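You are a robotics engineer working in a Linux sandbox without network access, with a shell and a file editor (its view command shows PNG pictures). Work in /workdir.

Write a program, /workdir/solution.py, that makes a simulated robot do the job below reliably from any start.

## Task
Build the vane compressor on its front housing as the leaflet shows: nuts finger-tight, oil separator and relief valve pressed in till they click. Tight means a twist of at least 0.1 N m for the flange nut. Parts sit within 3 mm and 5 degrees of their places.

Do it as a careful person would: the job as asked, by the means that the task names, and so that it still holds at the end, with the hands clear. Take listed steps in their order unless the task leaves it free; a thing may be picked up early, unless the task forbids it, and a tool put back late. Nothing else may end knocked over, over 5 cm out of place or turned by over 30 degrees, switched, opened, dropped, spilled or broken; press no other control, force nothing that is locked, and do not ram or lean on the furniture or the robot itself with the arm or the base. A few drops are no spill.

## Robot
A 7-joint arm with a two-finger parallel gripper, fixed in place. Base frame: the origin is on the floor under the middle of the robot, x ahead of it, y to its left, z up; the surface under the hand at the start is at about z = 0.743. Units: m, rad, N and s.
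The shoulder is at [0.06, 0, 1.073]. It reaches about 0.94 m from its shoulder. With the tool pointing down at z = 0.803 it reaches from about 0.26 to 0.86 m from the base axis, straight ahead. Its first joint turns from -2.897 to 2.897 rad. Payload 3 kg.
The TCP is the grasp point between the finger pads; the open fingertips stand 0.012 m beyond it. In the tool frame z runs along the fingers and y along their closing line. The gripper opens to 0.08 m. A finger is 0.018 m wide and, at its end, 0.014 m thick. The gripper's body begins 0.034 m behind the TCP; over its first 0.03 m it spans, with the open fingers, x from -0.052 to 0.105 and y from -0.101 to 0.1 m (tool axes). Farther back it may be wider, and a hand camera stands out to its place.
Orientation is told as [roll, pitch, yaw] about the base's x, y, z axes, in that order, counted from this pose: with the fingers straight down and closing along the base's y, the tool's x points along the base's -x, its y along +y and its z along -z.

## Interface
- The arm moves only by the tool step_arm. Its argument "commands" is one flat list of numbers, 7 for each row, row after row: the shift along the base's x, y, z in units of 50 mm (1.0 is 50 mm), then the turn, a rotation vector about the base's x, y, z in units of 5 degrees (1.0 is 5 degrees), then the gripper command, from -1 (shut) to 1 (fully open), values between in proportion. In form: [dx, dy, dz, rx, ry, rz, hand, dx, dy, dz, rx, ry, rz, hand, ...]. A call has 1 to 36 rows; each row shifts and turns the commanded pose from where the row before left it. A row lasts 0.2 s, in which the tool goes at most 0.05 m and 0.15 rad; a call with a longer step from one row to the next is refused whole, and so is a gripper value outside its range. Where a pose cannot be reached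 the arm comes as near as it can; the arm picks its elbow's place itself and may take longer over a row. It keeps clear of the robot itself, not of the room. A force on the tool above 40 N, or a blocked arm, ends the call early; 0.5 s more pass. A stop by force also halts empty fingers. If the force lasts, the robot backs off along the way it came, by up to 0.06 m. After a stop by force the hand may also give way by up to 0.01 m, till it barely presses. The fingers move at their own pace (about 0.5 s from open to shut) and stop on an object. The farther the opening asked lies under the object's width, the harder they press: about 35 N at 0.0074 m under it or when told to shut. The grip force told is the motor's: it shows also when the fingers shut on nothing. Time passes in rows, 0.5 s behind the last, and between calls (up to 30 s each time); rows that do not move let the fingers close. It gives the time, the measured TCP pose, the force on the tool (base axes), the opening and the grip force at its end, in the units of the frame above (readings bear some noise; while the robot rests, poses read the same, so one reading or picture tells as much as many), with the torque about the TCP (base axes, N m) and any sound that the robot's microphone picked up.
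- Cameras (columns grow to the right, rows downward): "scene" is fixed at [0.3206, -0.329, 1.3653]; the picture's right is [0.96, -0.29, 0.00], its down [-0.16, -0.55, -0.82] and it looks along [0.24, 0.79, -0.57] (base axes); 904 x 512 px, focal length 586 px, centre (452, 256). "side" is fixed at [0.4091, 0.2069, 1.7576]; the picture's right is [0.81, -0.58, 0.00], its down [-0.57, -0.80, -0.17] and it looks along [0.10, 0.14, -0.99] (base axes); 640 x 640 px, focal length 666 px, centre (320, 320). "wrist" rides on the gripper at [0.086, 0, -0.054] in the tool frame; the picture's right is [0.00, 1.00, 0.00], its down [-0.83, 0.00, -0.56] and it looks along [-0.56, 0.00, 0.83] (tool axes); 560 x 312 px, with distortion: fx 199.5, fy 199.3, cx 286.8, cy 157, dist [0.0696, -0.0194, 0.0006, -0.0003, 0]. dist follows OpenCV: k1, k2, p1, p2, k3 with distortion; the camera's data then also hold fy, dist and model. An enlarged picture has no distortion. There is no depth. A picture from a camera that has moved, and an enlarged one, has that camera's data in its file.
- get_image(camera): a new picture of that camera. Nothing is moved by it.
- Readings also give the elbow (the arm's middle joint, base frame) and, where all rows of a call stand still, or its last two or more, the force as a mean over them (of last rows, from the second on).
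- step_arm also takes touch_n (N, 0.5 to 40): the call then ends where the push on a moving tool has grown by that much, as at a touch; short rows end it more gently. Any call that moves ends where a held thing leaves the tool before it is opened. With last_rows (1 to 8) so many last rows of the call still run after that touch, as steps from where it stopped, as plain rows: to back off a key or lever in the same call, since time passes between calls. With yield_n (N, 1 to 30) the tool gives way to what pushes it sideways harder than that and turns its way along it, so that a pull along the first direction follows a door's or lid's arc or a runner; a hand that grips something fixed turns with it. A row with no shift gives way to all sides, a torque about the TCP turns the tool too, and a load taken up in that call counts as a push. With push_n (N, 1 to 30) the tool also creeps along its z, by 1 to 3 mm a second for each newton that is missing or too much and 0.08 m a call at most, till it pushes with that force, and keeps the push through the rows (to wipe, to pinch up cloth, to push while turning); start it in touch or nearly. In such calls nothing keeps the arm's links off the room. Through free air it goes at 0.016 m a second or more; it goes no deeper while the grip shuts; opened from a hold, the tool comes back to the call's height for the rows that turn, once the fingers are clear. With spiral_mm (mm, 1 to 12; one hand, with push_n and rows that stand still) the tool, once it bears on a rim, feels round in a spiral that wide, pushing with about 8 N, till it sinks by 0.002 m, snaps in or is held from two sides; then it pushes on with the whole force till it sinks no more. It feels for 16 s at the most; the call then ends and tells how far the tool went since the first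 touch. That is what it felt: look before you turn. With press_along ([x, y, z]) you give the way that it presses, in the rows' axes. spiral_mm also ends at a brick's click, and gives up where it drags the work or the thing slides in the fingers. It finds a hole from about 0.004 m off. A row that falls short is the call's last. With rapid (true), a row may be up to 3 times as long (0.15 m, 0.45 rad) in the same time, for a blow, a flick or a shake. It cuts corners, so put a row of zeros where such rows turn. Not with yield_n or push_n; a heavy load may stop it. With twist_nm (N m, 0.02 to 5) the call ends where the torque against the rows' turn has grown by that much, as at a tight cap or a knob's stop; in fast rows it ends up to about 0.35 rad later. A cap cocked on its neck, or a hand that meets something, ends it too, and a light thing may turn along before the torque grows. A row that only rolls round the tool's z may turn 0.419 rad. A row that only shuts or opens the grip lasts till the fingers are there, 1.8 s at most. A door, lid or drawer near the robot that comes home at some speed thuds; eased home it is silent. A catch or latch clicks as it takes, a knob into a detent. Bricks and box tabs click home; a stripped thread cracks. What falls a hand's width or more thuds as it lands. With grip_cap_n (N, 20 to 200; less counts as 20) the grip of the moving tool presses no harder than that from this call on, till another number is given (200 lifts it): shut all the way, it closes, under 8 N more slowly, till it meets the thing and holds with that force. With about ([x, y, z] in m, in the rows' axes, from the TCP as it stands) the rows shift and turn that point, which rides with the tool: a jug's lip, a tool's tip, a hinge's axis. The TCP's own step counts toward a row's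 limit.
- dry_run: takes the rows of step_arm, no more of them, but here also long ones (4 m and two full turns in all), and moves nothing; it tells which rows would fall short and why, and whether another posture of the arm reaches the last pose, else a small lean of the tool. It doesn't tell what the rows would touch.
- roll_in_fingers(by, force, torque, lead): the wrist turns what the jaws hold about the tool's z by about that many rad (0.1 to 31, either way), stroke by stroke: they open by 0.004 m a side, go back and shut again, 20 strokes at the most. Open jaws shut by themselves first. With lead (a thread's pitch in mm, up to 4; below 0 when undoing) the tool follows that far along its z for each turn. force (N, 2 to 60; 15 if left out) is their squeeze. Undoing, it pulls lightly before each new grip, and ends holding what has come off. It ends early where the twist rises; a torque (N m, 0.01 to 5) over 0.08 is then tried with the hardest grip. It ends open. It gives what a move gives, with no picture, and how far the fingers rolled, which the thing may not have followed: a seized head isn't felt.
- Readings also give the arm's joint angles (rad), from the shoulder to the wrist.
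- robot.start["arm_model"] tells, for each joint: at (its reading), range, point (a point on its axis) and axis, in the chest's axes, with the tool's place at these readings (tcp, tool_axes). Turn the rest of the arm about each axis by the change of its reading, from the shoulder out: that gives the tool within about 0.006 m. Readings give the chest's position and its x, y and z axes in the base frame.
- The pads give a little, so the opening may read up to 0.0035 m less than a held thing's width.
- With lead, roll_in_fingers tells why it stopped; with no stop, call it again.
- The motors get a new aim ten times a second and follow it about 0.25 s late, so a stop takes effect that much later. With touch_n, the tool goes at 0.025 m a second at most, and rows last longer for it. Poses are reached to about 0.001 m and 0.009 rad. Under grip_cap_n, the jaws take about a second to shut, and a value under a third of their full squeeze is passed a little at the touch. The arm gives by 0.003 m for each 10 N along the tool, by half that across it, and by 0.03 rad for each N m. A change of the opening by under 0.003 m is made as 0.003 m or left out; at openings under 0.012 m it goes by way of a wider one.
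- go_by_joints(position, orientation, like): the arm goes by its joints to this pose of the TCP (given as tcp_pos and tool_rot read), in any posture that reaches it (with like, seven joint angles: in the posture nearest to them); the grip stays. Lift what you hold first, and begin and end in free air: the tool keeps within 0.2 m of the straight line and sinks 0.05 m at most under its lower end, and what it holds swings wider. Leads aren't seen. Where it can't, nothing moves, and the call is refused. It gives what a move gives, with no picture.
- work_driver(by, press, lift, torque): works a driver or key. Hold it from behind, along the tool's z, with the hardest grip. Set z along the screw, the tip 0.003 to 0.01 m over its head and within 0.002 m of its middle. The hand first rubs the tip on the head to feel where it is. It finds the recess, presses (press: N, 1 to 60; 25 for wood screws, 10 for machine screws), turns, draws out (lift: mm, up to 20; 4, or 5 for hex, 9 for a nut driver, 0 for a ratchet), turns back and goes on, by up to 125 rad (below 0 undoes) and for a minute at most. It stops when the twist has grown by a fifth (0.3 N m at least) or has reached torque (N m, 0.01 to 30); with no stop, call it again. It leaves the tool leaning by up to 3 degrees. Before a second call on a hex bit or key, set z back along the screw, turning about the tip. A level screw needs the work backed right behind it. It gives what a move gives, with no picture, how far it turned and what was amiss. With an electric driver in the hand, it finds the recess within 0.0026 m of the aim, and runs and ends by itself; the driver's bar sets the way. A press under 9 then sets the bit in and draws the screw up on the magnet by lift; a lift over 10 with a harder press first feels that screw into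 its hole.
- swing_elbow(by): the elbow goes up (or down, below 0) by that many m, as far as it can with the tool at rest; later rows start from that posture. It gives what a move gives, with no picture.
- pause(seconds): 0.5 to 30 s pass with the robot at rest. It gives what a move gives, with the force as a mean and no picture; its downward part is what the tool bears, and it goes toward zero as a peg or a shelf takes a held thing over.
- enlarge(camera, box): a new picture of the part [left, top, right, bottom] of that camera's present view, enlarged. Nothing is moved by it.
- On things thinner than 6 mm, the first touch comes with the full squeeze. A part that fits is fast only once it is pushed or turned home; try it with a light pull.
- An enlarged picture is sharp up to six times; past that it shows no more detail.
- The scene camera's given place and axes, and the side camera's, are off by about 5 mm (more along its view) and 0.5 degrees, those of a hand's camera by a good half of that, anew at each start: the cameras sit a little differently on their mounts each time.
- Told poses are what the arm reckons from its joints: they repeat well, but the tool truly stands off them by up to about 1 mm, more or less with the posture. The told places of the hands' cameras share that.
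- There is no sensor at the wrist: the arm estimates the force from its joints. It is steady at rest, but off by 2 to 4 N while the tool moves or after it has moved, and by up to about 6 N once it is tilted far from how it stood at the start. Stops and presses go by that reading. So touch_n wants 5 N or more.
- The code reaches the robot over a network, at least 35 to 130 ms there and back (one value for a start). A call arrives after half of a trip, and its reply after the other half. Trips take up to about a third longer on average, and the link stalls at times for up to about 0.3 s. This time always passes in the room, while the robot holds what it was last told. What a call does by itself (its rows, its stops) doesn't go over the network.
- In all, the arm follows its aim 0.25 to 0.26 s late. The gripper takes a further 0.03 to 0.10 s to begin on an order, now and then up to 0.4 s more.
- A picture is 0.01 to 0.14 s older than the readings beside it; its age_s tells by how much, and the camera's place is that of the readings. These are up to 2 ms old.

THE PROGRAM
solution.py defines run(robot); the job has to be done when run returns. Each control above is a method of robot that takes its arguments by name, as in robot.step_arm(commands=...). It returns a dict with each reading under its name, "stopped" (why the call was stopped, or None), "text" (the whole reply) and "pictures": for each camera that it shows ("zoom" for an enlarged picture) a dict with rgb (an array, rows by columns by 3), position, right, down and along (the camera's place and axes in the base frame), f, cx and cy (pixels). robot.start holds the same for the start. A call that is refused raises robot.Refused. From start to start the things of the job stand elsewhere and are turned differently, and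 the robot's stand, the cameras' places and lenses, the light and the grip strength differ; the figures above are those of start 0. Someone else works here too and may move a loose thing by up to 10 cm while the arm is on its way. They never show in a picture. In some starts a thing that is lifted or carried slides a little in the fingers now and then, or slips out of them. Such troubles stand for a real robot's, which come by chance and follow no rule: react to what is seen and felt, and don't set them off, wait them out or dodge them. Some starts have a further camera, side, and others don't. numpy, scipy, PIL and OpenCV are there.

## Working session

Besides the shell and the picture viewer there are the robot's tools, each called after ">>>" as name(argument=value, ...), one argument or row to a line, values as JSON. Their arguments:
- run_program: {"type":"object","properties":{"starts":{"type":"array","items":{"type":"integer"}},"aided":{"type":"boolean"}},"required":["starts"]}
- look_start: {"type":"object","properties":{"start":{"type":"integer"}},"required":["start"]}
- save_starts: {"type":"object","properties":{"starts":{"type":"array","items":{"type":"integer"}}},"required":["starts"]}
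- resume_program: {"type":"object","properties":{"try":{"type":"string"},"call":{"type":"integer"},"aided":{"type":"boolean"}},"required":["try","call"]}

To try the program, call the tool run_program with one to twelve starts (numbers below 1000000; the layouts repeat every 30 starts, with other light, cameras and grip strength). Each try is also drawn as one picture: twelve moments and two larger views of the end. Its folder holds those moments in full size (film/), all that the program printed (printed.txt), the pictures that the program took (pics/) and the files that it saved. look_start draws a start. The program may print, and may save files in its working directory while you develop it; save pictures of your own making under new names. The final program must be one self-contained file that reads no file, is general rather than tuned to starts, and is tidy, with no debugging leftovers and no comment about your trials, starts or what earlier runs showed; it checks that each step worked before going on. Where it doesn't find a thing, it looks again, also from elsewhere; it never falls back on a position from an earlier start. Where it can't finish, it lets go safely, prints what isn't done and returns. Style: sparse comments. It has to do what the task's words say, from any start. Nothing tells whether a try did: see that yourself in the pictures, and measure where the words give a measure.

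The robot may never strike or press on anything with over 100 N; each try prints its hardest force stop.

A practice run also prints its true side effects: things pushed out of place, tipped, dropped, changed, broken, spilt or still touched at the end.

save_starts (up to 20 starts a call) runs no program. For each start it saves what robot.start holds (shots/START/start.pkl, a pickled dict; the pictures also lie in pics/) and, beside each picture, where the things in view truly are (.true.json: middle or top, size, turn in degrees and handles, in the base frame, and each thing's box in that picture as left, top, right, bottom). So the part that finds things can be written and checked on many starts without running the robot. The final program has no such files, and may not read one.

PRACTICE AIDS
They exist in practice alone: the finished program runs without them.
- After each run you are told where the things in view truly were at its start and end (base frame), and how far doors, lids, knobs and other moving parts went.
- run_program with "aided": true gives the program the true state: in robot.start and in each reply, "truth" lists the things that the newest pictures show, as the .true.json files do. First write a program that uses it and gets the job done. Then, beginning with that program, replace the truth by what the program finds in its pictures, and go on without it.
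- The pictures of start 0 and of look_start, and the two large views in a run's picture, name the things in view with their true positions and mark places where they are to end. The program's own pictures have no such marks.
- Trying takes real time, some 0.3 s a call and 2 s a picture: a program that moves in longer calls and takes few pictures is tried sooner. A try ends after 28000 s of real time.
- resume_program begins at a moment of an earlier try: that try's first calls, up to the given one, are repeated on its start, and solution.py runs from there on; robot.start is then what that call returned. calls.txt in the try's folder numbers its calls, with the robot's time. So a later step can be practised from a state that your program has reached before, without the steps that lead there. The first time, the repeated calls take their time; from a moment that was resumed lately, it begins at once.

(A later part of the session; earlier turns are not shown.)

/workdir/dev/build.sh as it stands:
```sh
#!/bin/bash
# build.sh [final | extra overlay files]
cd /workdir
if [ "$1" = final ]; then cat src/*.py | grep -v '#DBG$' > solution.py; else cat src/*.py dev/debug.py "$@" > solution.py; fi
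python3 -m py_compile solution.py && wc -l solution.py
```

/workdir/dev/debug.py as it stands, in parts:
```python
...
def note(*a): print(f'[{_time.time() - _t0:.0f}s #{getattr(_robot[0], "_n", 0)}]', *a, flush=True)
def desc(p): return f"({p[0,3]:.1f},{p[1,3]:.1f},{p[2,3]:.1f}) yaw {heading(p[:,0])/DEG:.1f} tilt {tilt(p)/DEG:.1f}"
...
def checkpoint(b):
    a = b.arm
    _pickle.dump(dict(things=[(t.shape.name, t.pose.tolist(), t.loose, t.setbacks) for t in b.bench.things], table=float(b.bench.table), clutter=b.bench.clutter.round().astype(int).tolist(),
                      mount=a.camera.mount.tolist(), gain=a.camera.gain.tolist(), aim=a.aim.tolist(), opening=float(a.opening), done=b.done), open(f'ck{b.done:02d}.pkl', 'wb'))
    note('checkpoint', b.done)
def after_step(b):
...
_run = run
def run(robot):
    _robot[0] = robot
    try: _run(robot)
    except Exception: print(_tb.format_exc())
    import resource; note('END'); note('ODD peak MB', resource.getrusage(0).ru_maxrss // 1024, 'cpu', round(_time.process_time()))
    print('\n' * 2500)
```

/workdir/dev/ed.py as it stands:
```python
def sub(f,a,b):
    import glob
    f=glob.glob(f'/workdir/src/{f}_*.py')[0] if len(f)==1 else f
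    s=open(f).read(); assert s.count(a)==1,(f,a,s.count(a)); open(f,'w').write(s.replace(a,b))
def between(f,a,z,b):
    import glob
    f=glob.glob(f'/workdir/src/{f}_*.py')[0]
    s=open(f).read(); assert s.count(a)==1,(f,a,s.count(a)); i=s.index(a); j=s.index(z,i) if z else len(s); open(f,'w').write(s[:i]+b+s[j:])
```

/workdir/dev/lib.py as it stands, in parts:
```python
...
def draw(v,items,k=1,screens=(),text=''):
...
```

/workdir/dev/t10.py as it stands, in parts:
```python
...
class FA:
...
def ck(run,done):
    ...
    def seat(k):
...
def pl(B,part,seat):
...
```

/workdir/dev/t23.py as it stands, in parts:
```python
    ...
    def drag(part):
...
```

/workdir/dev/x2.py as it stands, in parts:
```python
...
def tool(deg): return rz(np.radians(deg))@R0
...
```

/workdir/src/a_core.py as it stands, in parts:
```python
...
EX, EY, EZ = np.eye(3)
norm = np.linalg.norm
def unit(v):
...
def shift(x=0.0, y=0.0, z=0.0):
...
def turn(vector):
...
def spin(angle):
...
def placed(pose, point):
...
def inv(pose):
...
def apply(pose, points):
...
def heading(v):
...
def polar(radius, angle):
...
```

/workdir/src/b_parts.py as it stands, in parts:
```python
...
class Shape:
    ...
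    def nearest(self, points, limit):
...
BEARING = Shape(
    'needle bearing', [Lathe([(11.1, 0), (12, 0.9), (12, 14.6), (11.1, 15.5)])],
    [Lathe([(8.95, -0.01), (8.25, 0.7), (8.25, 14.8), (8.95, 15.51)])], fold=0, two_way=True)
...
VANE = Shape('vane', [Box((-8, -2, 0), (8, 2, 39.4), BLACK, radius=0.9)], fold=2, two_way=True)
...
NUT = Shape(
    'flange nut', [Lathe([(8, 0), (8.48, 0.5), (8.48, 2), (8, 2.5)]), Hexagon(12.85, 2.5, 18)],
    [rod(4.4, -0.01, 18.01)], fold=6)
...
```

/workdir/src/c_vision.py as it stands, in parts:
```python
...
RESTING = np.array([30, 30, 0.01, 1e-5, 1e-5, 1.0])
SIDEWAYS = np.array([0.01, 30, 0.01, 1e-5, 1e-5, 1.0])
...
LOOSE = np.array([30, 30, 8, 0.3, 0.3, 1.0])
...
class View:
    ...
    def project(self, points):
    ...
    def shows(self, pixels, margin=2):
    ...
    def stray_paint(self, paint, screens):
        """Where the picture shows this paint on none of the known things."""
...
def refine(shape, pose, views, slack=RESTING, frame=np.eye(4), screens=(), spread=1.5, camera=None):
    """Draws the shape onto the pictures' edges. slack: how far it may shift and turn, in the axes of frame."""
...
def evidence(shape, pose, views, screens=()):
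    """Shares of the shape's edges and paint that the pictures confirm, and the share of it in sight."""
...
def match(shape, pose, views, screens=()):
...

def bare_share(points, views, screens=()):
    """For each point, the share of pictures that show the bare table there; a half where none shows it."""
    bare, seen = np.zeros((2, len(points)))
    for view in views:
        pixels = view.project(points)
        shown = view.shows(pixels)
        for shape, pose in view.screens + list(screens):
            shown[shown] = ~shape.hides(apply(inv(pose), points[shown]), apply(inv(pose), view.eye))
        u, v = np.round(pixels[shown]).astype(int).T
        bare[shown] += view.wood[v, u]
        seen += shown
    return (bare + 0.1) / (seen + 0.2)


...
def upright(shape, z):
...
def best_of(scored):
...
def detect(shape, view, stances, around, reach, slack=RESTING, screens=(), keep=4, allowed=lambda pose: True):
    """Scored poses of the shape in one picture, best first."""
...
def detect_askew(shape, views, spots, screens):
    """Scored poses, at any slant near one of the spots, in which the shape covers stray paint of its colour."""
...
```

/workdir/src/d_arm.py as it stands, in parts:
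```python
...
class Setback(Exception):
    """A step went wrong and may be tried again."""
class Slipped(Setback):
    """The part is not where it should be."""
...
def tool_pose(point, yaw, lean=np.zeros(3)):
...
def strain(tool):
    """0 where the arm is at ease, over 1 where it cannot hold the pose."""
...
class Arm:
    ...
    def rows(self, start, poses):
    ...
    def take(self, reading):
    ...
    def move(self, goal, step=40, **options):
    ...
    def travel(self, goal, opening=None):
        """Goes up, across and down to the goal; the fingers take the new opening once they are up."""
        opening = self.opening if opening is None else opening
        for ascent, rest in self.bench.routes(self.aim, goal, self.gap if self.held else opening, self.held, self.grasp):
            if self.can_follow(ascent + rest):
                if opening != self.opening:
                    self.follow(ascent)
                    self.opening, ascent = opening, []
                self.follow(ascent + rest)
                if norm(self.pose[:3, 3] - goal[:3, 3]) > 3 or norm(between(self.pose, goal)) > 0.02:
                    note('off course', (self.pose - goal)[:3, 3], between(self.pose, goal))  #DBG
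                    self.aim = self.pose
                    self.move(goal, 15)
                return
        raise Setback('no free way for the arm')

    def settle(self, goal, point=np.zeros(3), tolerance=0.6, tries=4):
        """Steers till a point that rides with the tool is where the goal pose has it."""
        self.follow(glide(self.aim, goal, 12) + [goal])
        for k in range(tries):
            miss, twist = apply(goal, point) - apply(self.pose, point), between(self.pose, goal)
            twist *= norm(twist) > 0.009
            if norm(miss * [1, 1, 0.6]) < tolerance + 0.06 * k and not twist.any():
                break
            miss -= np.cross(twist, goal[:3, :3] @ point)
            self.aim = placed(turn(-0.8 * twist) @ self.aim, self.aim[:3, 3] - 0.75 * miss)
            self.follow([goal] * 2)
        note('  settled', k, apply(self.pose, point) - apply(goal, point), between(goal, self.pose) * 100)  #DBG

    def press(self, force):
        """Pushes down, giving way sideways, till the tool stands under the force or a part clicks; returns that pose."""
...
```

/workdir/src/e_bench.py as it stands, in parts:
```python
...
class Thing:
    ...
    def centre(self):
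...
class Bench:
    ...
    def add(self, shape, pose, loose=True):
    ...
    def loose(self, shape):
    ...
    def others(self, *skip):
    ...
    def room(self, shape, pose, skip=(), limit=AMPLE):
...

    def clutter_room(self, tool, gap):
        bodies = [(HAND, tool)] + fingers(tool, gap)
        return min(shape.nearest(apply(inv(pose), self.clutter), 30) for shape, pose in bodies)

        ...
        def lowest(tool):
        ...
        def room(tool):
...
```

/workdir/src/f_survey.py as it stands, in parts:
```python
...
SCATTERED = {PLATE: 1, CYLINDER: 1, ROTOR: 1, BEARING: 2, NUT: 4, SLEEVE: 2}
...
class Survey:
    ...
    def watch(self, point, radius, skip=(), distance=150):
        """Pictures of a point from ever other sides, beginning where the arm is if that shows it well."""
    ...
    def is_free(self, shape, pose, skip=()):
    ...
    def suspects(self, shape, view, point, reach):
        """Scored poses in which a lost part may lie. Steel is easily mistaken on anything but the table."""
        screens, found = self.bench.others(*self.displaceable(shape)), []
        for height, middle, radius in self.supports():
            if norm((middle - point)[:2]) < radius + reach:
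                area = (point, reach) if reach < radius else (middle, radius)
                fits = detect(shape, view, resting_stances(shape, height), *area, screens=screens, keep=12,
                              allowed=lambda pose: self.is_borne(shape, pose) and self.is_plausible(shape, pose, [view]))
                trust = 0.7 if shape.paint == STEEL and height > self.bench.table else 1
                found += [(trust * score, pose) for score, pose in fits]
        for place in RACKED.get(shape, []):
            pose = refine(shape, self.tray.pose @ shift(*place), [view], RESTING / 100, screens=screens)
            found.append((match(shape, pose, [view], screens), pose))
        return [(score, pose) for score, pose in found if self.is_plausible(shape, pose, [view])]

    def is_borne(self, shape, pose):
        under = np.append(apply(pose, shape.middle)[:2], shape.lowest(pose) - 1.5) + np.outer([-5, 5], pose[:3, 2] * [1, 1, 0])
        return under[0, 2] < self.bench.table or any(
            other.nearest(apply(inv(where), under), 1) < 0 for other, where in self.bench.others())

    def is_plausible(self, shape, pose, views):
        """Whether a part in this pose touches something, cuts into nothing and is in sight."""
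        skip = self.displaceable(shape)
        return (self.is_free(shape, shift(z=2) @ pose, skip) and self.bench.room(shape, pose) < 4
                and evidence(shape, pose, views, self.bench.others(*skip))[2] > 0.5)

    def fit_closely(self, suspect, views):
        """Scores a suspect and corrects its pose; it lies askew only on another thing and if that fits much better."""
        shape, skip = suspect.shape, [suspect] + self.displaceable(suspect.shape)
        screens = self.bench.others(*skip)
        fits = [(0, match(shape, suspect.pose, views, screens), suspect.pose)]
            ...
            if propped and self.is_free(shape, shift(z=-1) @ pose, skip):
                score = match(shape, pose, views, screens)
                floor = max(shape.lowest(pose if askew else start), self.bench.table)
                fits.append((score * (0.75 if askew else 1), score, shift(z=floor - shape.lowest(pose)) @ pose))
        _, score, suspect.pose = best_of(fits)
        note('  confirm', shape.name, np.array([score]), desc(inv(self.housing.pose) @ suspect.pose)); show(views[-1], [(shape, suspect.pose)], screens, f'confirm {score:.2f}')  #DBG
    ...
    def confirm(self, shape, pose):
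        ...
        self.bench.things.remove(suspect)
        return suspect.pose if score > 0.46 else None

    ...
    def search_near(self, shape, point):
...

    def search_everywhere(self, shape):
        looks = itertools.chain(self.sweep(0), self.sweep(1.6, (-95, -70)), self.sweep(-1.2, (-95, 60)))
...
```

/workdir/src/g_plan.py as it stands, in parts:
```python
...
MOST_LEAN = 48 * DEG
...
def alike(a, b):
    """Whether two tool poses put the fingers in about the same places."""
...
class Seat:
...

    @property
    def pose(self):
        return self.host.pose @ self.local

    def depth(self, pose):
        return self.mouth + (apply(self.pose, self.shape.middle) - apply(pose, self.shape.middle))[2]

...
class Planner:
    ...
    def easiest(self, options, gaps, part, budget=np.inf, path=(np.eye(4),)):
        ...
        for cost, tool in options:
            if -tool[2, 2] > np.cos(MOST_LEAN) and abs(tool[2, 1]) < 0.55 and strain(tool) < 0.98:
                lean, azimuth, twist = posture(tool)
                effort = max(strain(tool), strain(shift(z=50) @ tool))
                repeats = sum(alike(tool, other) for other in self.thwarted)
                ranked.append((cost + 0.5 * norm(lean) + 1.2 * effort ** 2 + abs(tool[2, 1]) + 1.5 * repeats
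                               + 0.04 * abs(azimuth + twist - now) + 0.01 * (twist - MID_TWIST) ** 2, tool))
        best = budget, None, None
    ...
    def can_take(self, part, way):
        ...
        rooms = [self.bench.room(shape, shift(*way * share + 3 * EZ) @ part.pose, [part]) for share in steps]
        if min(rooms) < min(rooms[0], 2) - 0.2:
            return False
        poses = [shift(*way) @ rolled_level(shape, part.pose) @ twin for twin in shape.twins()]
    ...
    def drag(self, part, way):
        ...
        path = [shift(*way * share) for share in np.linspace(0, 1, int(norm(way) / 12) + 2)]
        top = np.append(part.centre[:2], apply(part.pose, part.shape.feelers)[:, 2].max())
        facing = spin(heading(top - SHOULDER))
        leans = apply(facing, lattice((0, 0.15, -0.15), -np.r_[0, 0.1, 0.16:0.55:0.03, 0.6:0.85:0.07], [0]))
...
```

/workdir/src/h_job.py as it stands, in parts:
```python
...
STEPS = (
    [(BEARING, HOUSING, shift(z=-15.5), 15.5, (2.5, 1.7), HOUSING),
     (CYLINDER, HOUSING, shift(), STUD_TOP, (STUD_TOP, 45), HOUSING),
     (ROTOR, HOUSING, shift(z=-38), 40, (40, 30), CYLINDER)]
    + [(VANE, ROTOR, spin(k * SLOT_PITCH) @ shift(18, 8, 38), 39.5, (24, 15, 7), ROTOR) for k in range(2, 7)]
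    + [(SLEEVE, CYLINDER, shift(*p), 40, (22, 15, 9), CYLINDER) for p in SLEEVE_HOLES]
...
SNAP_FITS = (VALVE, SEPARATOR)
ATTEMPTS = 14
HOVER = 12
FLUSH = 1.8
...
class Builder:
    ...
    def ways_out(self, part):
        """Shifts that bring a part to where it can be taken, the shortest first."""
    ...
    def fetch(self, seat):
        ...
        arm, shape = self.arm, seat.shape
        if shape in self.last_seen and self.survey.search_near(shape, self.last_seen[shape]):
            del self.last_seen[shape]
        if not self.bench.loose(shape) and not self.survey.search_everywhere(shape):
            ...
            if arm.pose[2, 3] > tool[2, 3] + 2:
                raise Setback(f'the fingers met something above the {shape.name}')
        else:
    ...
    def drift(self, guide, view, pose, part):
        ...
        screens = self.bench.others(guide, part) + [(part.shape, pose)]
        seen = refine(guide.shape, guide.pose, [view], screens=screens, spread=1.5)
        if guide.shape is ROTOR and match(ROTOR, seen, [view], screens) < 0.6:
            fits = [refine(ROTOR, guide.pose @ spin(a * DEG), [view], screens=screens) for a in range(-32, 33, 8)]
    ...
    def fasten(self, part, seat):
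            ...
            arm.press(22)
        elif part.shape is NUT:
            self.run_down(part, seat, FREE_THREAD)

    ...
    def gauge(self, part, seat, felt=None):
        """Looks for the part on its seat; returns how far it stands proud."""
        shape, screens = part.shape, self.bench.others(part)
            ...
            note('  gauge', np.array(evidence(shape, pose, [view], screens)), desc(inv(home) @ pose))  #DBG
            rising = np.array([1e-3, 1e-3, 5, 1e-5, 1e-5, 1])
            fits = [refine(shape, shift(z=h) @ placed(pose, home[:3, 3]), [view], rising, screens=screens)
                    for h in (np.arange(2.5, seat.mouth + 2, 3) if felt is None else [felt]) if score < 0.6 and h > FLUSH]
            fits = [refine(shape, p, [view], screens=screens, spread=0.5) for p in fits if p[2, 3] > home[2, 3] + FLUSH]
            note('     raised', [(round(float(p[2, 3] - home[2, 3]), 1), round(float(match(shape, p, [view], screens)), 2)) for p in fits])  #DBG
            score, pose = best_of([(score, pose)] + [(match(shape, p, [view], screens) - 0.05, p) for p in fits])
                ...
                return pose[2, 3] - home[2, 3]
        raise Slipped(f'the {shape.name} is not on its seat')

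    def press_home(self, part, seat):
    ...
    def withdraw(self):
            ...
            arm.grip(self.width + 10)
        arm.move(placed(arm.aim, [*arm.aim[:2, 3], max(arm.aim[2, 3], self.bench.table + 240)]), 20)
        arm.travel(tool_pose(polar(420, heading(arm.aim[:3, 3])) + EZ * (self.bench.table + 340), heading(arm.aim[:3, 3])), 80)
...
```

View /tmp/m.png

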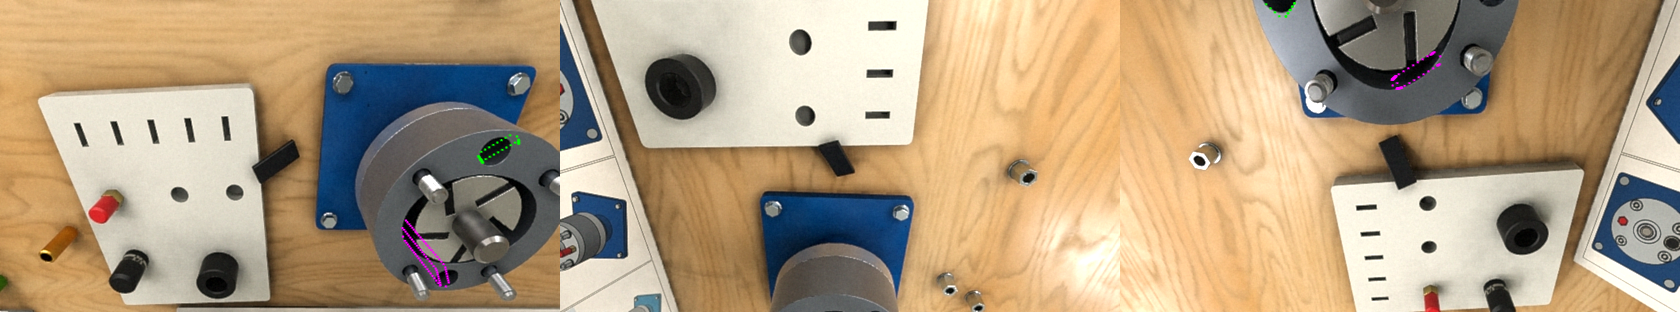

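```bash
cd /workdir/dev && cat >> t29.py <<'E'
if os.environ.get('AT'):
    c=apply(S.housing.pose,eval(os.environ['AT']))
    near=sorted([f for f in found if norm(apply(f[1],shape.middle)-c)<20],key=lambda c:-c[0]); rows=[]
    for s,p in near: print(round(s,2),desc(inv(S.housing.pose)@p),np.array([evidence(shape,p,[v],screens) for v in views]).ravel(),[round(float(match(shape,refine(shape,p,[v],screens=screens),[v],screens)),2) for v in views])
    for v in views:
        u=v.project(c).astype(int); crop=lambda im,k:im[(u[1]-40)*k:(u[1]+40)*k,(u[0]-40)*k:(u[0]+40)*k]
        m=cv2.cvtColor((cv2.resize(v.stray_paint(shape.paint,screens).astype(np.float32),None,fx=4,fy=4)*255).astype(np.uint8),8)
        rows.append(np.vstack([crop(draw(v,[(shape,near[0][1])],4,screens),4),crop(m,4)]))
    cv2.imwrite('/tmp/m.png',np.hstack(rows))
E
AT='[104,1,-50]' python3 t29.py 027_start14:vane:68,71,75
```

```text
3s ['0.48[ -8 -36  93]t46X', '0.37[ 27   9 115]t168', '0.37[ -8 -39  89]t39X', '0.35[ 27  11 113]t167X', '0.34[ -9 -38  91]t46X', '0.31[ 27   8 119]t15', '0.31[ 27   7 121]t14', '0.29[105   2  14]t154X', '0.29[ 27   9 121]t19']
0.29 (113.7,1.8,-30.1) yaw 4.7 tilt 153.8 [0.61 0.98 0.99 0.15 0.98 0.99 0.14 0.88 0.99] [0.61, 0.35, 0.21]
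0.26 (111.8,5.1,-30.9) yaw 19.4 tilt 162.4 [0.26 0.98 0.99 0.39 0.98 0.99 0.13 0.91 0.99] [0.39, 0.38, 0.16]
0.24 (99.7,1.3,-70.8) yaw -135.8 tilt 19.9 [0.26 0.99 0.99 0.26 0.98 0.99 0.16 0.99 0.99] [0.25, 0.26, 0.24]
0.24 (99.4,1.4,-71.3) yaw -138.6 tilt 19.7 [0.25 0.98 0.99 0.27 0.98 0.99 0.17 0.99 0.99] [0.24, 0.26, 0.19]
0.24 (100.0,1.4,-70.2) yaw -141.3 tilt 17.8 [0.22 0.96 0.99 0.33 0.98 0.99 0.14 0.99 0.99] [0.23, 0.33, 0.22]
0.23 (98.8,1.6,-72.2) yaw -145.6 tilt 19.7 [0.23 0.94 0.99 0.26 0.98 0.99 0.17 0.99 0.99] [0.23, 0.28, 0.2]
0.22 (102.6,-1.8,-67.0) yaw 45.6 tilt 13.5 [0.22 0.95 0.99 0.24 0.98 0.99 0.17 0.99 0.99] [0.26, 0.24, 0.44]
0.2 (110.2,3.6,-29.6) yaw 12.0 tilt 164.7 [0.28 0.93 0.99 0.23 0.97 0.99 0.12 0.97 0.99] [0.34, 0.17, 0.16]
0.19 (111.6,2.1,-26.3) yaw 12.8 tilt 164.2 [0.32 0.98 0.99 0.1  0.98 0.99 0.17 0.86 0.99] [0.4, 0.35, 0.19]
0.18 (109.3,3.0,-27.9) yaw 37.9 tilt 171.5 [0.3  0.99 0.99 0.08 0.98 0.99 0.14 0.98 0.99] [0.29, 0.21, 0.16]
```

View /tmp/m.png

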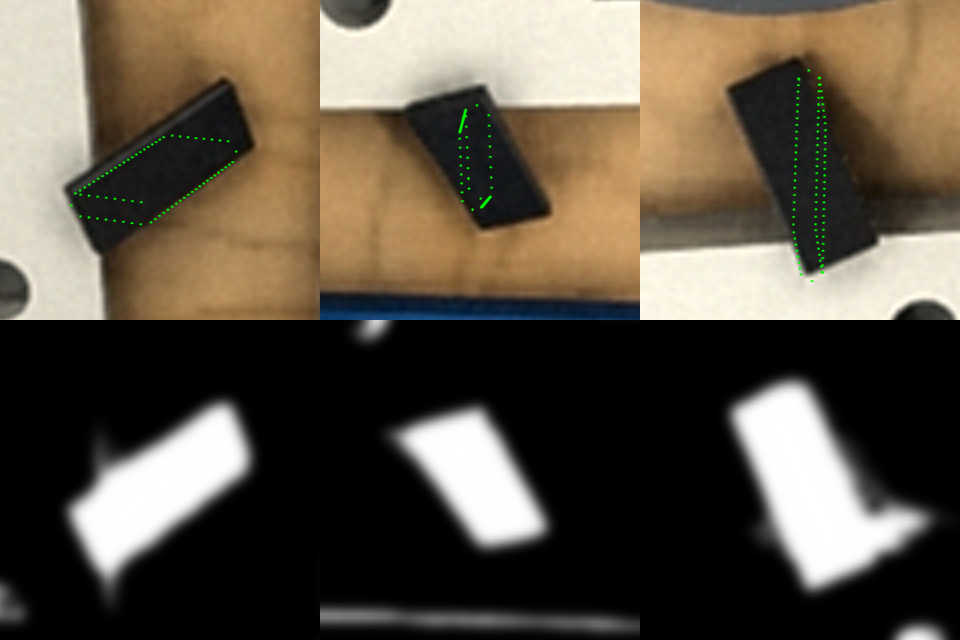

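```bash
cd /workdir/dev && PYTHONPATH=. python3 - <<'E'
from ed import *
between('c','def detect_askew(','','''def detect_askew(shape, views, spots, screens):
    """Scored poses, at any slant near one of the spots, in which the shape covers stray paint of its colour."""
    maps = [view.stray_paint(shape.paint, screens) for view in views]
    skin = shape.skin[shape.skin[:, 6] == shape.paint][:120]
    middle, random = skin[:, :3].mean(0), np.random.default_rng(0)

    def cover(points, normals=None):
        total = 0
        for view, stray in zip(views, maps):
            pixels = view.project(points)
            u, v = np.moveaxis(np.clip(np.round(pixels).astype(int), 0, view.extent - 1), -1, 0)
            facing = 1 if normals is None else abs((normals * unit(view.eye - points)).sum(-1))
            total = total + (stray[v, u] - 0.6) * facing * view.shows(pixels)
        return total

    votes, found = cover(spots), []
    while votes.max() > 0 and len(found) < 30:
        spot = spots[votes.argmax()]
        votes[norm(spots - spot, axis=1) < 0.7 * shape.size] = 0
        turns, places = Rotation.random(60, random_state=0).as_matrix(), np.tile(spot, (60, 1))
        scores = np.full(60, -np.inf)
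        for step in np.geomspace(6, 0.5, 150):
            new_turns = Rotation.from_rotvec(random.normal(0, step / 20, (60, 3))).as_matrix() @ turns
            new_places = places + random.normal(0, step / 2, (60, 3))
            axes = new_turns.transpose(0, 2, 1)
            new = cover((skin[:, :3] - middle) @ axes + new_places[:, None], skin[:, 3:6] @ axes).sum(1)
            better = new > scores
            turns[better], places[better], scores[better] = new_turns[better], new_places[better], new[better]
        for k in np.argsort(-scores)[:5]:
            pose = shift(*places[k]) @ turn(Rotation.from_matrix(turns[k]).as_rotvec()) @ shift(*-middle)
            pose = refine(shape, pose, views, LOOSE, screens=screens, spread=2.5)
            found.append((match(shape, pose, views, screens), pose))
    return found
''')
E
ls ../runs/022*/v*search.pkl | head; python3 t29.py 027_start14:vane:68,71,75; python3 t22.py 024 025 026 027_start8 027_start13 > /tmp/before.txt; cat /tmp/before.txt | sed 's/ [0-9]*s / /g; s/ z0.0//g' | cut -c1-900
```

```text
../runs/022_start3/v003_search.pkl
../runs/022_start4/v016_search.pkl
../runs/022_start4/v017_search.pkl
../runs/022_start4/v019_search.pkl
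../runs/022_start4/v031_search.pkl
../runs/022_start4/v032_search.pkl
../runs/022_start4/v033_search.pkl
../runs/022_start4/v034_search.pkl
../runs/022_start4/v035_search.pkl
../runs/022_start4/v036_search.pkl
4s ['0.78[104   1  12]t121', '0.78[104   1  12]t121', '0.78[104   1  12]t121', '0.78[104   1  12]t59', '0.78[104   1  12]t59', '0.78[104   1  12]t121', '0.78[104   1  12]t121', '0.78[104   1  12]t121', '0.78[104   1  12]t121']
s/024_start0 v25 vane 0.80 0.77 (181,61) z18.0 t90 | v30 vane 0.85 0.79 (175,-189) t90 | v39 sleeve 0.76 0.60 (-116,-21) t90 | v49 plate 0.83 0.82 (-179,87) t0 2s
/024_start11 v4 bearing 0.77 0.74 (151,-250) t0 | v50 nut 0.63 0.53 (-63,-129) t94 | v59 nut 0.71 0.70 (-150,-251) t0 | v67 nut 0.62 0.54 (-78,-231) t94 | v72 nut 0.64 0.55 (-75,-231) t94 | v77 nut 0.63 0.51 (-75,-231) t95 | v83 nut 0.62 0.60 (-75,-231) t94 | v89 nut 0.40 0.22 | v91 nut 0.42 0.26 | v93 nut 0.36 0.17 | v97 nut 0.37 0.27 | v108 nut 0.31 0.22 | v110 nut 0.36 0.23 | v114 nut 0.06 0.06 | v116 nut 0.36 0.21 | v120 nut 0.10 0.18 | v122 nut 0.30 0.17 | v124 nut 0.17 0.13 | v127 nut 0.64 0.51 (-75,-231) t95 | v133 nut 0.62 0.52 (-75,-231) t94 | v139 nut 0.71 0.63 (-76,-225) t0 1s
s/024_start3 v4 bearing 0.72 0.73 (-225,-269) t0 1s
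s/024_start9 v3 bearing 0.76 0.76 (-94,89) t0 | v8 bearing 0.73 0.60 (-100,-270) t0 | v48 plate 0.76 0.77 (25,-250) t0 | v55 bearing 0.74 0.63 (-100,-275) t0 | v59 bearing 0.72 0.70 (-100,-274) t0 | v82 nut 0.27 0.22 | v89 nut 0.56 0.55 (48,-247) t93 | v92 nut 0.09 0.17 | v95 nut 0.25 0.13 | v100 nut 0.34 0.18 | v102 nut 0.35 0.23 | v104 nut 0.38 0.23 | v107 nut 0.38 0.22 | v109 nut 0.32 0.18 | v113 nut 0.55 0.52 (48,-247) t93 | v122 nut 0.35 0.18 | v125 nut 0.29 0.16 | v128 nut 0.26 0.25
s/025_start1 
/025_start10 
/025_start13 v3 bearing 0.76 0.75 (-230,110) t0 | v11 cylinder 0.79 0.79 (-189,-72) t0 | v18 rotor 0.65 0.61 (95,-171) t89 | v23 rotor 0.62 0.54 (300,-211) t90 | v43 rotor 0.61 0.58 (224,-162) t90 | v52 rotor 0.68 0.67 (301,-211) t0 | v62 vane 0.76 0.72 (210,-65) z18.0 t90 | v76 vane 0.73 0.63 (299,-210) t90 1s
s/025_start6 v3 bearing 0.80 0.78 (-47,115) t0 | v11 cylinder 0.85 0.84 (-168,-194) t0 | v15 cylinder 0.85 0.84 (-168,-195) t0 | v24 rotor 0.64 0.62 (88,-144) t90 | v30 rotor 0.57 0.61 (-201,-230) t90 | v40 rotor 0.74 0.73 (-200,-230) t0 | v50 vane 0.86 0.88 (211,-128) z18.0 t90 | v73 sleeve 0.66 0.69 (108,-15) t90 | v78 sleeve 0.71 0.70 (-205,-232) t90 | v85 plate 0.82 0.84 (-148,-2) t0 | v102 nut 0.37 0.22 | v109 nut 0.79 0.79 (88,-68) t0 | v118 nut 0.36 0.23 | v122 nut 0.63 0.60 (52,-141) t93 | v128 nut 0.69 0.61 (-76,-171) t94 | v133 nut 0.75 0.75 (-70,-170) t0 | v148 valve 0.63 0.62 (311,-122) t90 | v153 valve 0.57 0.59 (-73,-177) t90 | v162 separator 0.67 0.69 (252,-30) z18.0 t90 | v170 separator 0.66 0.53 (135,-226) t90 1s
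s/025_start7 v3 bearing 0.81 0.82 (-284,66) t0 | v7 bearing 0.81 0.77 (-382,81) t0 | v12 bearing 0.80 0.73 (-200,-271) t0 | v16 bearing 0.77 0.76 (-226,-242) t0 | v24 cylinder 0.87 0.85 (40,-259) t0 | v35 rotor 0.31 0.25 | v39 rotor 0.50 0.24 | v48 rotor 0.46 0.30 | v50 rotor 0.48 0.26
s/025_start8 v3 bearing 0.70 0.57 (-311,35) t0 1s
s/026_start1 v10 rotor 0.65 0.60 (92,-163) t90 | v15 rotor 0.73 0.67 (276,-229) t90 | v20 rotor 0.67 0.67 (231,-165) t90 | v36 vane 0.46 0.47 (208,-93) z18.0 t0 | v48 vane 0.58 0.53 (158,-92) z5.1 t3 | v50 vane 0.39 0.71 (158,-92) z4.2 t5 | v60 sleeve 0.73 0.71 (301,16) t0 | v77 nut 0.76 0.73 (-3,-143) t0 | v101 valve 0.74 0.73 (252,-43) z10.0 t0 | v109 separator 0.60 0.60 (344,24) t90 | v114 separator 0.68 0.61 (275,-229) t90 1s
/026_start10 
/026_start14 v3 bearing 0.78 0.73 (-171,34) t0 | v15 rotor 0.71 0.64 (317,-73) t90 | v21 rotor 0.50 0.49 (250,-249) t90 | v35 vane 0.80 0.82 (183,-44) z18.0 t90 | v51 sleeve 0.77 0.72 (-96,-63) t0 | v109 nut 0.74 0.73 (-150,-150) t0 1s
s/026_start8 v3 bearing 0.70 0.69 (-280,-17) t0 | v16 rotor 0.59 0.63 (366,-34) t90 | v21 rotor 0.57 0.53 (199,-270) t90 1s
s/027_start8 v10 rotor 0.47 0.26 | v13 rotor 0.58 0.49 (367,-16) t90 | v24 rotor 0.51 0.53 (201,-268) t90 | v38 vane 0.52 0.66 (220,-127) t90 | v51 vane 0.62 0.65 (125,-230) t90 | v61 sleeve 0.69 0.66 (75,91) t0 | v78 nut 0.57 0.55 (-34,-127) t93 | v92 nut 0.55 0.52 (-50,-189) t93 | v98 nut 0.69 0.69 (-36,-189) t0 | v113 valve 0.50 0.56 (239,-64) z18.0 t90 | v118 valve 0.58 0.56 (125,-230) t90 | v127 separator 0.65 0.65 (239,29) z10.0 t0 1s
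/027_start13 v4 bearing 0.70 0.70 (300,-211) t0 | v17 rotor 0.59 0.58 (102,-145) t90 | v22 rotor 0.59 0.59 (178,-211) t90 | v35 vane 0.73 0.66 (189,-90) z18.0 t90 | v52 sleeve 0.67 0.69 (96,15) t90 | v59 sleeve 0.70 0.67 (96,25) t90 | v62 sleeve 0.68 0.68 (96,16) t90 | v74 sleeve 0.69 0.60 (96,8) t90 1s
```

```bash
cd /workdir/dev && PYTHONPATH=. python3 - <<'E'
from ed import *
# vision
sub('c','''def bare_share(''','''def lenient_match(shape, pose, views, screens):
    """The mean match, if each picture may show the shape about a millimetre off."""
    fits = [refine(shape, pose, [view], screens=screens, spread=0.8) for view in views]
    fits = [fit if norm(apply(fit, shape.middle) - apply(pose, shape.middle)) < 1.5 else pose for fit in fits]
    return np.mean([match(shape, fit, [view], screens) for fit, view in zip(fits, views)])


def bare_share(''')
sub('f','''                score = match(shape, pose, views, screens)
                floor = max(shape.lowest(pose if askew else start), self.bench.table)
                fits.append((score * (0.75 if askew else 1), score, shift(z=floor - shape.lowest(pose)) @ pose))
''','''                score = lenient_match(shape, pose, views, screens)
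                sunk = max(-self.bench.room(shape, pose, skip), 0) if askew else shape.lowest(start) - shape.lowest(pose)
                fits.append((score * (0.75 if askew else 1), score, shift(z=sunk) @ pose))
''')
between('f','    def is_borne(','    def is_plausible(','')
sub('f','self.is_borne(shape, pose) and','self.bench.bears(shape, pose) and')
sub('e','''    def clutter_room(''','''    def bears(self, shape, pose, skip=()):
        """Whether something lies under the middle of a part."""
        under = np.append(apply(pose, shape.middle)[:2], shape.lowest(pose) - 1.5)
        under = under + np.outer([-5, 5], pose[:3, 2] * [1, 1, 0])
        return under[0, 2] < self.table or any(
            other.nearest(apply(inv(where), under), 1) < 0 for other, where in self.others(*skip))

    def clutter_room(''')
sub('f','''    def search_everywhere(''','''    def review(self, point):
        """Enters parts that have come to stand near a point unnoticed."""
        for view in itertools.islice(self.watch(point, 80, self.bench.things, 220), 2):
            for shape in filter(self.bench.loose, SCATTERED):
                stances = upright(shape, self.bench.table)
                for score, pose in detect(shape, view, stances, point, 110, screens=self.bench.others()):
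                    if score > 0.55 and self.is_free(shape, pose) and self.is_plausible(shape, pose, [view]):
                        note('ODD review', shape.name, round(score, 2), desc(inv(self.housing.pose) @ pose))  #DBG
                        self.bench.add(shape, pose)

    def search_everywhere(''')
# planner
sub('g','''            if -tool[2, 2] > np.cos(MOST_LEAN) and abs(tool[2, 1]) < 0.55 and strain(tool) < 0.98:
''','''            repeats = sum(alike(tool, other) for other in self.thwarted)
            if -tool[2, 2] > np.cos(MOST_LEAN) and abs(tool[2, 1]) < 0.55 and strain(tool) < 0.98 and repeats < 2:
''')
sub('g','''                repeats = sum(alike(tool, other) for other in self.thwarted)
                ranked''','''                ranked''')
sub('g','''        if min(rooms) < min(rooms[0], 2) - 0.2:
''','''        if min(rooms) < min(rooms[0], 2) - 0.2 or not self.bench.bears(shape, shift(*way) @ part.pose, [part]):
''')
sub('g','''        top = np.append(part.centre[:2], apply(part.pose, part.shape.feelers)[:, 2].max())
''','''        skin = apply(part.pose, part.shape.feelers) - part.centre
        top = part.centre + EZ * skin[norm(skin[:, :2], axis=1) < 13, 2].max(initial=0)
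''')
# arm
sub('d','''    @property
    def load_pose(self):''','''    @property
    def wound_up(self):
        return abs(self.reading['joint angles'][2]) > 2

    @property
    def load_pose(self):''')
sub('d','''        opening = self.opening if opening is None else opening
''','''        opening = self.opening if opening is None else opening
        if self.wound_up:
            self.park()
''')
sub('d','''    def settle(''','''    def park(self):
        """Takes the hand up and back, and unwinds the arm there if its shoulder has turned over."""
        azimuth, table = float(heading(self.aim[:3, 3])), self.bench.table
        self.move(placed(self.aim, [*self.aim[:2, 3], max(self.aim[2, 3], table + 240)]), 20)
        self.move(tool_pose(polar(420, azimuth) + EZ * (table + 350), azimuth))
        if self.wound_up:
            note('ODD unwinding', self.reading['joint angles'])  #DBG
            with suppress(self.robot.Refused):
                self.take(self.robot.go_by_joints(position=self.reading['tcp_pos'], orientation=self.reading['tool_rot'],
                                                  like=[azimuth, -0.6, 0, 2.5, 0, 1.2, 0]))
            self.aim = self.pose

    def settle(''')
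between('h','''        arm.move(placed(arm.aim, [*arm.aim[:2, 3], max(arm.aim[2, 3], self.bench.table + 240)]), 20)''','''

def run(''','''        arm.park()
''')
# job
sub('h','ATTEMPTS = 14','ATTEMPTS = 20')
sub('h','''        if shape in self.last_seen and self.survey.search_near(shape, self.last_seen[shape]):
''','''        lacking = len(self.bench.loose(shape)) < sum(step[0] is shape for step in STEPS[self.done:])
        if lacking and shape in self.last_seen and self.survey.search_near(shape, self.last_seen[shape]):
''')
sub('h','''                raise Setback(f'the fingers met something''','''                self.survey.review(part.centre)
                raise Setback(f'the fingers met something''')
sub('h','''        seen = refine(guide.shape, guide.pose, [view], screens=screens, spread=1.5)
''','''        slack = RESTING if view.pose[2, 2] < -0.45 else SIDEWAYS * [1, 1, 1, 1, 1, 1e-5]
        seen = refine(guide.shape, guide.pose, [view], slack, spin(heading(view.pose[:3, 2])), screens)
''')
sub('h','''        elif part.shape is NUT:
            self.run_down''','''        elif part.shape is BEARING:
            arm.press(10)
        elif part.shape is NUT:
            self.run_down''')
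sub('h','''            fits = [refine(shape, p, [view], screens=screens, spread=0.5) for p in fits if p[2, 3] > home[2, 3] + FLUSH]
''','''            fits = [refine(shape, p, [view], slack, screens=screens, spread=spread)
                    for p in fits for slack, spread in ((RESTING, 0.5), (cocked, 1.5))]
            fits = [p for p in fits if p[2, 3] > home[2, 3] + FLUSH and norm((p - home)[:2, 3]) < 2.6]
''')
sub('h','''            rising = np.array([1e-3, 1e-3, 5, 1e-5, 1e-5, 1])
''','''            rising, cocked = np.array([[1e-3, 1e-3, 5, 1e-5, 1e-5, 1], [1, 1, 1, 0.1, 0.1, 1]])
''')
sub('h','''        raise Slipped(f'the {shape.name} is not on its seat')
''','''        if felt is None and shape is not NUT:
            return seat.mouth
        raise Slipped(f'the {shape.name} is not on its seat')
''')
sub('h','''        """Looks for the part on its seat; returns how far it stands proud."""''','''        """Looks for the part on its seat; returns how far it stands proud. If in doubt, it is felt for first."""''')
E
python3 - <<'E'
s=open('debug.py').read()
s=s.replace("    note('checkpoint', b.done)","    note('checkpoint', b.done, a.reading['joint angles'])")
open('debug.py','w').write(s)
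E
python3 t22.py 024 025 026 027_start8 027_start13 027_start14 > /tmp/after.txt; python3 - <<'E'
import re
def rd(f):
    D={}
    for l in open(f):
        r=l.split()[0][-11:]
        for m in re.finditer(r'v(\d+) (\w+) (\S+) (\d\.\d+)([^|]*)',l): D[r,m[1],m[2]]=(float(m[4]),re.sub(r'\d+s','',m[5]).strip())
    return D
a,b=rd('/tmp/before.txt'),rd('/tmp/after.txt')
print('false',sorted([b[k][0] for k in a if a[k][0]<.4])[-8:])
print('true',sorted([(b[k][0],a[k][0],k[2]) for k in a if a[k][0]>.4])[:14])
print([(k,a[k],b[k]) for k in a if a[k][0]>.4 and a[k][1].split()[1:]!=b[k][1].split()[1:] and (k[2]=='vane' or a[k][1].split()[1]!=b[k][1].split()[1])])
print([(k[1:],b[k]) for k in b if k not in a and b[k][0]>.36])
E
```

```text
false [0.26, 0.26, 0.27, 0.27, 0.28, 0.29, 0.29, 0.3]
true [(0.5, 0.47, 'vane'), (0.5, 0.49, 'rotor'), (0.5, 0.49, 'rotor'), (0.54, 0.52, 'nut'), (0.54, 0.53, 'rotor'), (0.54, 0.53, 'rotor'), (0.55, 0.52, 'nut'), (0.55, 0.56, 'valve'), (0.55, 0.56, 'valve'), (0.56, 0.54, 'rotor'), (0.56, 0.55, 'nut'), (0.58, 0.53, 'vane'), (0.58, 0.55, 'nut'), (0.59, 0.58, 'rotor')]
[(('/024_start0', '30', 'vane'), (0.79, '(175,-189) z0.0 t90'), (0.78, '(175,-189) z-0.0 t90')), (('/024_start0', '39', 'sleeve'), (0.6, '(-116,-21) z0.0 t90'), (0.69, '(-116,-21) z-0.0 t90')), (('/024_start0', '49', 'plate'), (0.82, '(-179,87) z0.0 t0'), (0.84, '(-179,87) z-0.0 t0')), (('024_start11', '4', 'bearing'), (0.74, '(151,-250) z0.0 t0'), (0.75, '(151,-250) z-0.0 t0')), (('024_start11', '50', 'nut'), (0.53, '(-63,-129) z0.0 t94'), (0.65, '(-63,-129) z-0.0 t93')), (('024_start11', '59', 'nut'), (0.7, '(-150,-251) z0.0 t0'), (0.72, '(-150,-251) z-0.0 t0')), (('024_start11', '67', 'nut'), (0.54, '(-78,-231) z0.0 t94'), (0.63, '(-78,-231) z-0.0 t94')), (('024_start11', '72',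 'nut'), (0.55, '(-75,-231) z0.0 t94'), (0.6, '(-75,-231) z-0.0 t94')), (('024_start11', '133', 'nut'), (0.52, '(-75,-231) z0.0 t94'), (0.61, '(-75,-231) z-0.0 t94')), (('024_start11', '139', 'nut'), (0.63, '(-76,-225) z0.0 t0'), (0.73, '(-76,-225) z-0.0 t0')), (('/024_start3', '4', 'bearing'), (0.73, '(-225,-269) z0.0 t0'), (0.73, '(-225,-269) z-0.0 t0')), (('/024_start9', '8', 'bearing'), (0.6, '(-100,-270) z0.0 t0'), (0.71, '(-100,-270) z-0.0 t0')), (('/024_start9', '48', 'plate'), (0.77, '(25,-250) z0.0 t0'), (0.77, '(25,-250) z-0.0 t0')), (('/024_start9', '59', 'bearing'), (0.7, '(-100,-274) z0.0 t0'), (0.7, '(-100,-274) z-0.0 t0')), (('/024_start9', '113', 'nut'), (0.52, '(48,-247) z0.0 t93'), (0.55, '(48,-247) z-0.0 t93')), (('025_start13', '3', 'bearing'), (0.75, '(-230,110) z0.0 t0'), (0.75, '(-230,110) z-0.0 t0')), (('025_start13', '11', 'cylinder'), (0.79, '(-189,-72) z0.0 t0'), (0.79, '(-189,-72) z-0.0 t0')), (('025_start13', '23', 'rotor'), (0.54, '(300,-211) z0.0 t90'), (0.56, '(300,-211) z-0.0 t90')), (('025_start13', '43', 'rotor'), (0.58, '(224,-162) z0.0 t90'), (0.59, '(224,-162) z-0.0 t90')), (('025_start13', '52', 'rotor'), (0.67, '(301,-211) z0.0 t0'), (0.67, '(301,-211) z-0.0 t0')), (('/025_start6', '11', 'cylinder'), (0.84, '(-168,-194) z0.0 t0'), (0.84, '(-168,-194) z-0.0 t0')), (('/025_start6', '15', 'cylinder'), (0.84, '(-168,-195) z0.0 t0'), (0.84, '(-168,-195) z-0.0 t0')), (('/025_start6', '24', 'rotor'), (0.62, '(88,-144) z0.0 t90'), (0.62, '(88,-144) z-0.0 t90')), (('/025_start6', '30', 'rotor'), (0.61, '(-201,-230) z0.0 t90'), (0.61, '(-201,-230) z-0.0 t90')), (('/025_start6', '73', 'sleeve'), (0.69, '(108,-15) z0.0 t90'), (0.72, '(108,-15) z-0.0 t90')), (('/025_start6', '78', 'sleeve'), (0.7, '(-205,-232) z0.0 t90'), (0.7, '(-205,-232) z-0.0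 t90')), (('/025_start6', '85', 'plate'), (0.84, '(-148,-2) z0.0 t0'), (0.84, '(-148,-2) z-0.0 t0')), (('/025_start6', '122', 'nut'), (0.6, '(52,-141) z0.0 t93'), (0.62, '(52,-141) z-0.0 t93')), (('/025_start6', '128', 'nut'), (0.61, '(-76,-171) z0.0 t94'), (0.64, '(-76,-171) z-0.0 t93')), (('/025_start6', '133', 'nut'), (0.75, '(-70,-170) z0.0 t0'), (0.76, '(-70,-170) z-0.0 t0')), (('/025_start6', '153', 'valve'), (0.59, '(-73,-177) z0.0 t90'), (0.59, '(-73,-177) z-0.0 t90')), (('/025_start6', '170', 'separator'), (0.53, '(135,-226) z0.0 t90'), (0.67, '(135,-226) z-0.0 t90')), (('/025_start7', '12', 'bearing'), (0.73, '(-200,-271) z0.0 t0'), (0.8, '(-200,-271) z-0.0 t0')), (('/026_start1', '10', 'rotor'), (0.6, '(92,-163) z0.0 t90'), (0.61, '(92,-163) z-0.0 t90')), (('/026_start1', '20', 'rotor'), (0.67, '(231,-165) z0.0 t90'), (0.67, '(231,-165) z-0.0 t90')), (('/026_start1', '48', 'vane'), (0.53, '(158,-92) z5.1 t3'), (0.58, '(158,-92) z5.5 t3')), (('/026_start1', '60', 'sleeve'), (0.71, '(301,16) z0.0 t0'), (0.75, '(301,16) z-0.0 t0')), (('/026_start1', '77', 'nut'), (0.73, '(-3,-143) z0.0 t0'), (0.76, '(-3,-143) z-0.0 t0')), (('/026_start1', '109', 'separator'), (0.6, '(344,24) z0.0 t90'), (0.61, '(344,24) z-0.0 t90')), (('/026_start1', '114', 'separator'), (0.61, '(275,-229) z0.0 t90'), (0.64, '(275,-229) z-0.0 t90')), (('026_start14', '15', 'rotor'), (0.64, '(317,-73) z0.0 t90'), (0.65, '(317,-73) z-0.0 t90')), (('026_start14', '21', 'rotor'), (0.49, '(250,-249) z0.0 t90'), (0.5, '(250,-249) z-0.0 t90')), (('026_start14', '51', 'sleeve'), (0.72, '(-96,-63) z0.0 t0'), (0.72, '(-96,-63) z-0.0 t0')), (('026_start14', '109', 'nut'), (0.73, '(-150,-150) z0.0 t0'), (0.73, '(-150,-150) z-0.0 t0')), (('/026_start8', '3', 'bearing'), (0.69, '(-280,-17) z0.0 t0'), (0.69, '(-280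,-17) z-0.0 t0')), (('/026_start8', '16', 'rotor'), (0.63, '(366,-34) z0.0 t90'), (0.64, '(366,-34) z-0.0 t90')), (('/026_start8', '21', 'rotor'), (0.53, '(199,-270) z0.0 t90'), (0.54, '(199,-270) z-0.0 t90')), (('/027_start8', '13', 'rotor'), (0.49, '(367,-16) z0.0 t90'), (0.5, '(367,-16) z-0.0 t90')), (('/027_start8', '24', 'rotor'), (0.53, '(201,-268) z0.0 t90'), (0.54, '(201,-268) z-0.0 t90')), (('/027_start8', '38', 'vane'), (0.66, '(220,-127) z0.0 t90'), (0.63, '(220,-127) z-0.0 t90')), (('/027_start8', '51', 'vane'), (0.65, '(125,-230) z0.0 t90'), (0.65, '(125,-230) z-0.0 t90')), (('/027_start8', '61', 'sleeve'), (0.66, '(75,91) z0.0 t0'), (0.66, '(75,91) z-0.0 t0')), (('/027_start8', '98', 'nut'), (0.69, '(-36,-189) z0.0 t0'), (0.7, '(-36,-189) z-0.0 t0')), (('/027_start8', '118', 'valve'), (0.56, '(125,-230) z0.0 t90'), (0.55, '(125,-230) z-0.0 t90')), (('027_start13', '4', 'bearing'), (0.7, '(300,-211) z0.0 t0'), (0.72, '(300,-211) z-0.0 t0')), (('027_start13', '22', 'rotor'), (0.59, '(178,-211) z0.0 t90'), (0.59, '(178,-211) z-0.0 t90')), (('027_start13', '52', 'sleeve'), (0.69, '(96,15) z0.0 t90'), (0.69, '(96,15) z-0.0 t90')), (('027_start13', '62', 'sleeve'), (0.68, '(96,16) z0.0 t90'), (0.69, '(96,16) z-0.0 t90')), (('027_start13', '74', 'sleeve'), (0.6, '(96,8) z0.0 t90'), (0.68, '(96,8) z-0.0 t90'))]
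[(('7', 'cylinder'), (0.83, '(1,-328) z-0.0 t0')), (('15', 'rotor'), (0.47, '(314,-138) z-0.0 t90')), (('28', 'vane'), (0.58, '(221,-192) z-0.0 t90')), (('35', 'vane'), (0.67, '(182,-72) z-0.0 t90')), (('44', 'vane'), (0.73, '(158,24) z18.0 t90')), (('50', 'vane'), (0.55, '(200,-210) z-0.0 t90')), (('53', 'vane'), (0.55, '(201,-210) z-0.0 t90')), (('66', 'vane'), (0.74, '(174,2) z18.0 t89')), (('72', 'vane'), (0.38, '(98,-8) z-0.0 t90'))]
```

```bash
cd /workdir/dev && PYTHONPATH=. python3 - <<'E'
from ed import *
sub('f','suspect.pose if score > 0.46 else None','suspect.pose if score > 0.43 else None')
E
cat > /tmp/t.py <<'E'
import sys; sys.argv=['x','027_start14:vane:68,71,75']
exec(open('/workdir/dev/t29.py').read())
pose=best_of(found)[1]
B,seat=ck('027_start14',7); part=B.bench.loose(VANE)[0]; part.pose=pose
B.drag_out=lambda part: print('drag',[(w.round(),B.planner.drag(part,w) is not None) for w in itertools.islice(B.ways_out(part),4)]) or True
print(pl(B,part,seat(7))[1])
E
PYTHONPATH=.:$PYTHONPATH python3 /tmp/t.py | tail -2
cat > /tmp/ov.py <<'E'

def _run(robot):
    b = Builder(robot); arm = b.arm
    b.bench.table = 743
    arm.park(); note('ODD', arm.reading['joint angles'])
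    arm.take(robot.go_by_joints(position=arm.reading['tcp_pos'], orientation=arm.reading['tool_rot'], like=[-2.6, 0.6, 2.8, 2.5, 0, 1.2, 0])); arm.aim = arm.pose
    note('ODD', arm.reading['joint angles'], arm.reading['stopped'], arm.reading['t'], desc(arm.pose))
    arm.travel(tool_pose([500, 100, 1000], 1.0))
    note('ODD', arm.reading['joint angles'], arm.reading['stopped'], arm.reading['t'], desc(arm.pose))
E
./build.sh /tmp/ov.py
```

```text
4s ['0.78[104   1  12]t121', '0.78[104   1  12]t121', '0.78[104   1  12]t121', '0.78[104   1  12]t59', '0.78[104   1  12]t59', '0.78[104   1  12]t121', '0.78[104   1  12]t121', '0.78[104   1  12]t121', '0.78[104   1  12]t121']
van*Seat c4.1 p45 l20/45 d11 2s
2145 solution.py
```

>>> run_program(
  starts=[0],
  aided=true,
)

```text
start 0: the program ran to its end; ended at 19 s after 7 calls; force stops 0; side effects: none; picture: runs/028_start0/film.png
truly, at the start (base frame, m): needle bearing middle [0.472, 0.645, 0.751], turned -123.0 degrees; needle bearing middle [0.283, 0.574, 0.751], turned 128.0 degrees; oval cylinder middle [0.39, 0.524, 0.763], turned -12.0 degrees; slotted rotor middle [0.495, 0.078, 0.795], turned 137.0 degrees; vane middle [0.633, 0.214, 0.768], turned 34.0 degrees; vane middle [0.648, 0.192, 0.768], turned 34.0 degrees; vane middle [0.663, 0.171, 0.768], turned 34.0 degrees; vane middle [0.678, 0.15, 0.768], turned 34.0 degrees; vane middle [0.692, 0.128, 0.768], turned 34.0 degrees; valve sleeve middle [0.668, 0.41, 0.763], turned -136.0 degrees; valve sleeve middle [0.513, 0.473, 0.763], turned -20.0 degrees; end plate middle [0.543, 0.584, 0.756], turned 30.0 degrees; flange nut middle [0.464, 0.441, 0.752], turned -71.0 degrees; flange nut middle [0.459, 0.258, 0.752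], turned -54.0 degrees; flange nut middle [0.415, 0.365, 0.752], turned -56.0 degrees; flange nut middle [0.563, 0.258, 0.752], turned 143.0 degrees
truly, at the end (base frame, m): needle bearing middle [0.472, 0.645, 0.751], turned -123.0 degrees; needle bearing middle [0.283, 0.574, 0.751], turned 128.0 degrees; oval cylinder middle [0.39, 0.524, 0.763], turned -12.0 degrees; slotted rotor middle [0.495, 0.078, 0.795], turned 137.0 degrees; vane middle [0.633, 0.214, 0.768], turned 34.0 degrees; vane middle [0.648, 0.192, 0.768], turned 34.0 degrees; vane middle [0.663, 0.171, 0.768], turned 34.0 degrees; vane middle [0.678, 0.15, 0.768], turned 34.0 degrees; vane middle [0.692, 0.128, 0.768], turned 34.0 degrees; valve sleeve middle [0.668, 0.41, 0.763], turned -136.0 degrees; valve sleeve middle [0.513, 0.473, 0.763], turned -20.0 degrees; end plate middle [0.543, 0.584, 0.756], turned 30.0 degrees; flange nut middle [0.464, 0.441, 0.752], turned -71.0 degrees; flange nut middle [0.459, 0.258, 0.752], turned -54.0 degrees; flange nut middle [0.415, 0.365, 0.752], turned -56.0 degrees; flange nut middle [0.563, 0.258, 0.752], turned 143.0 degrees
```

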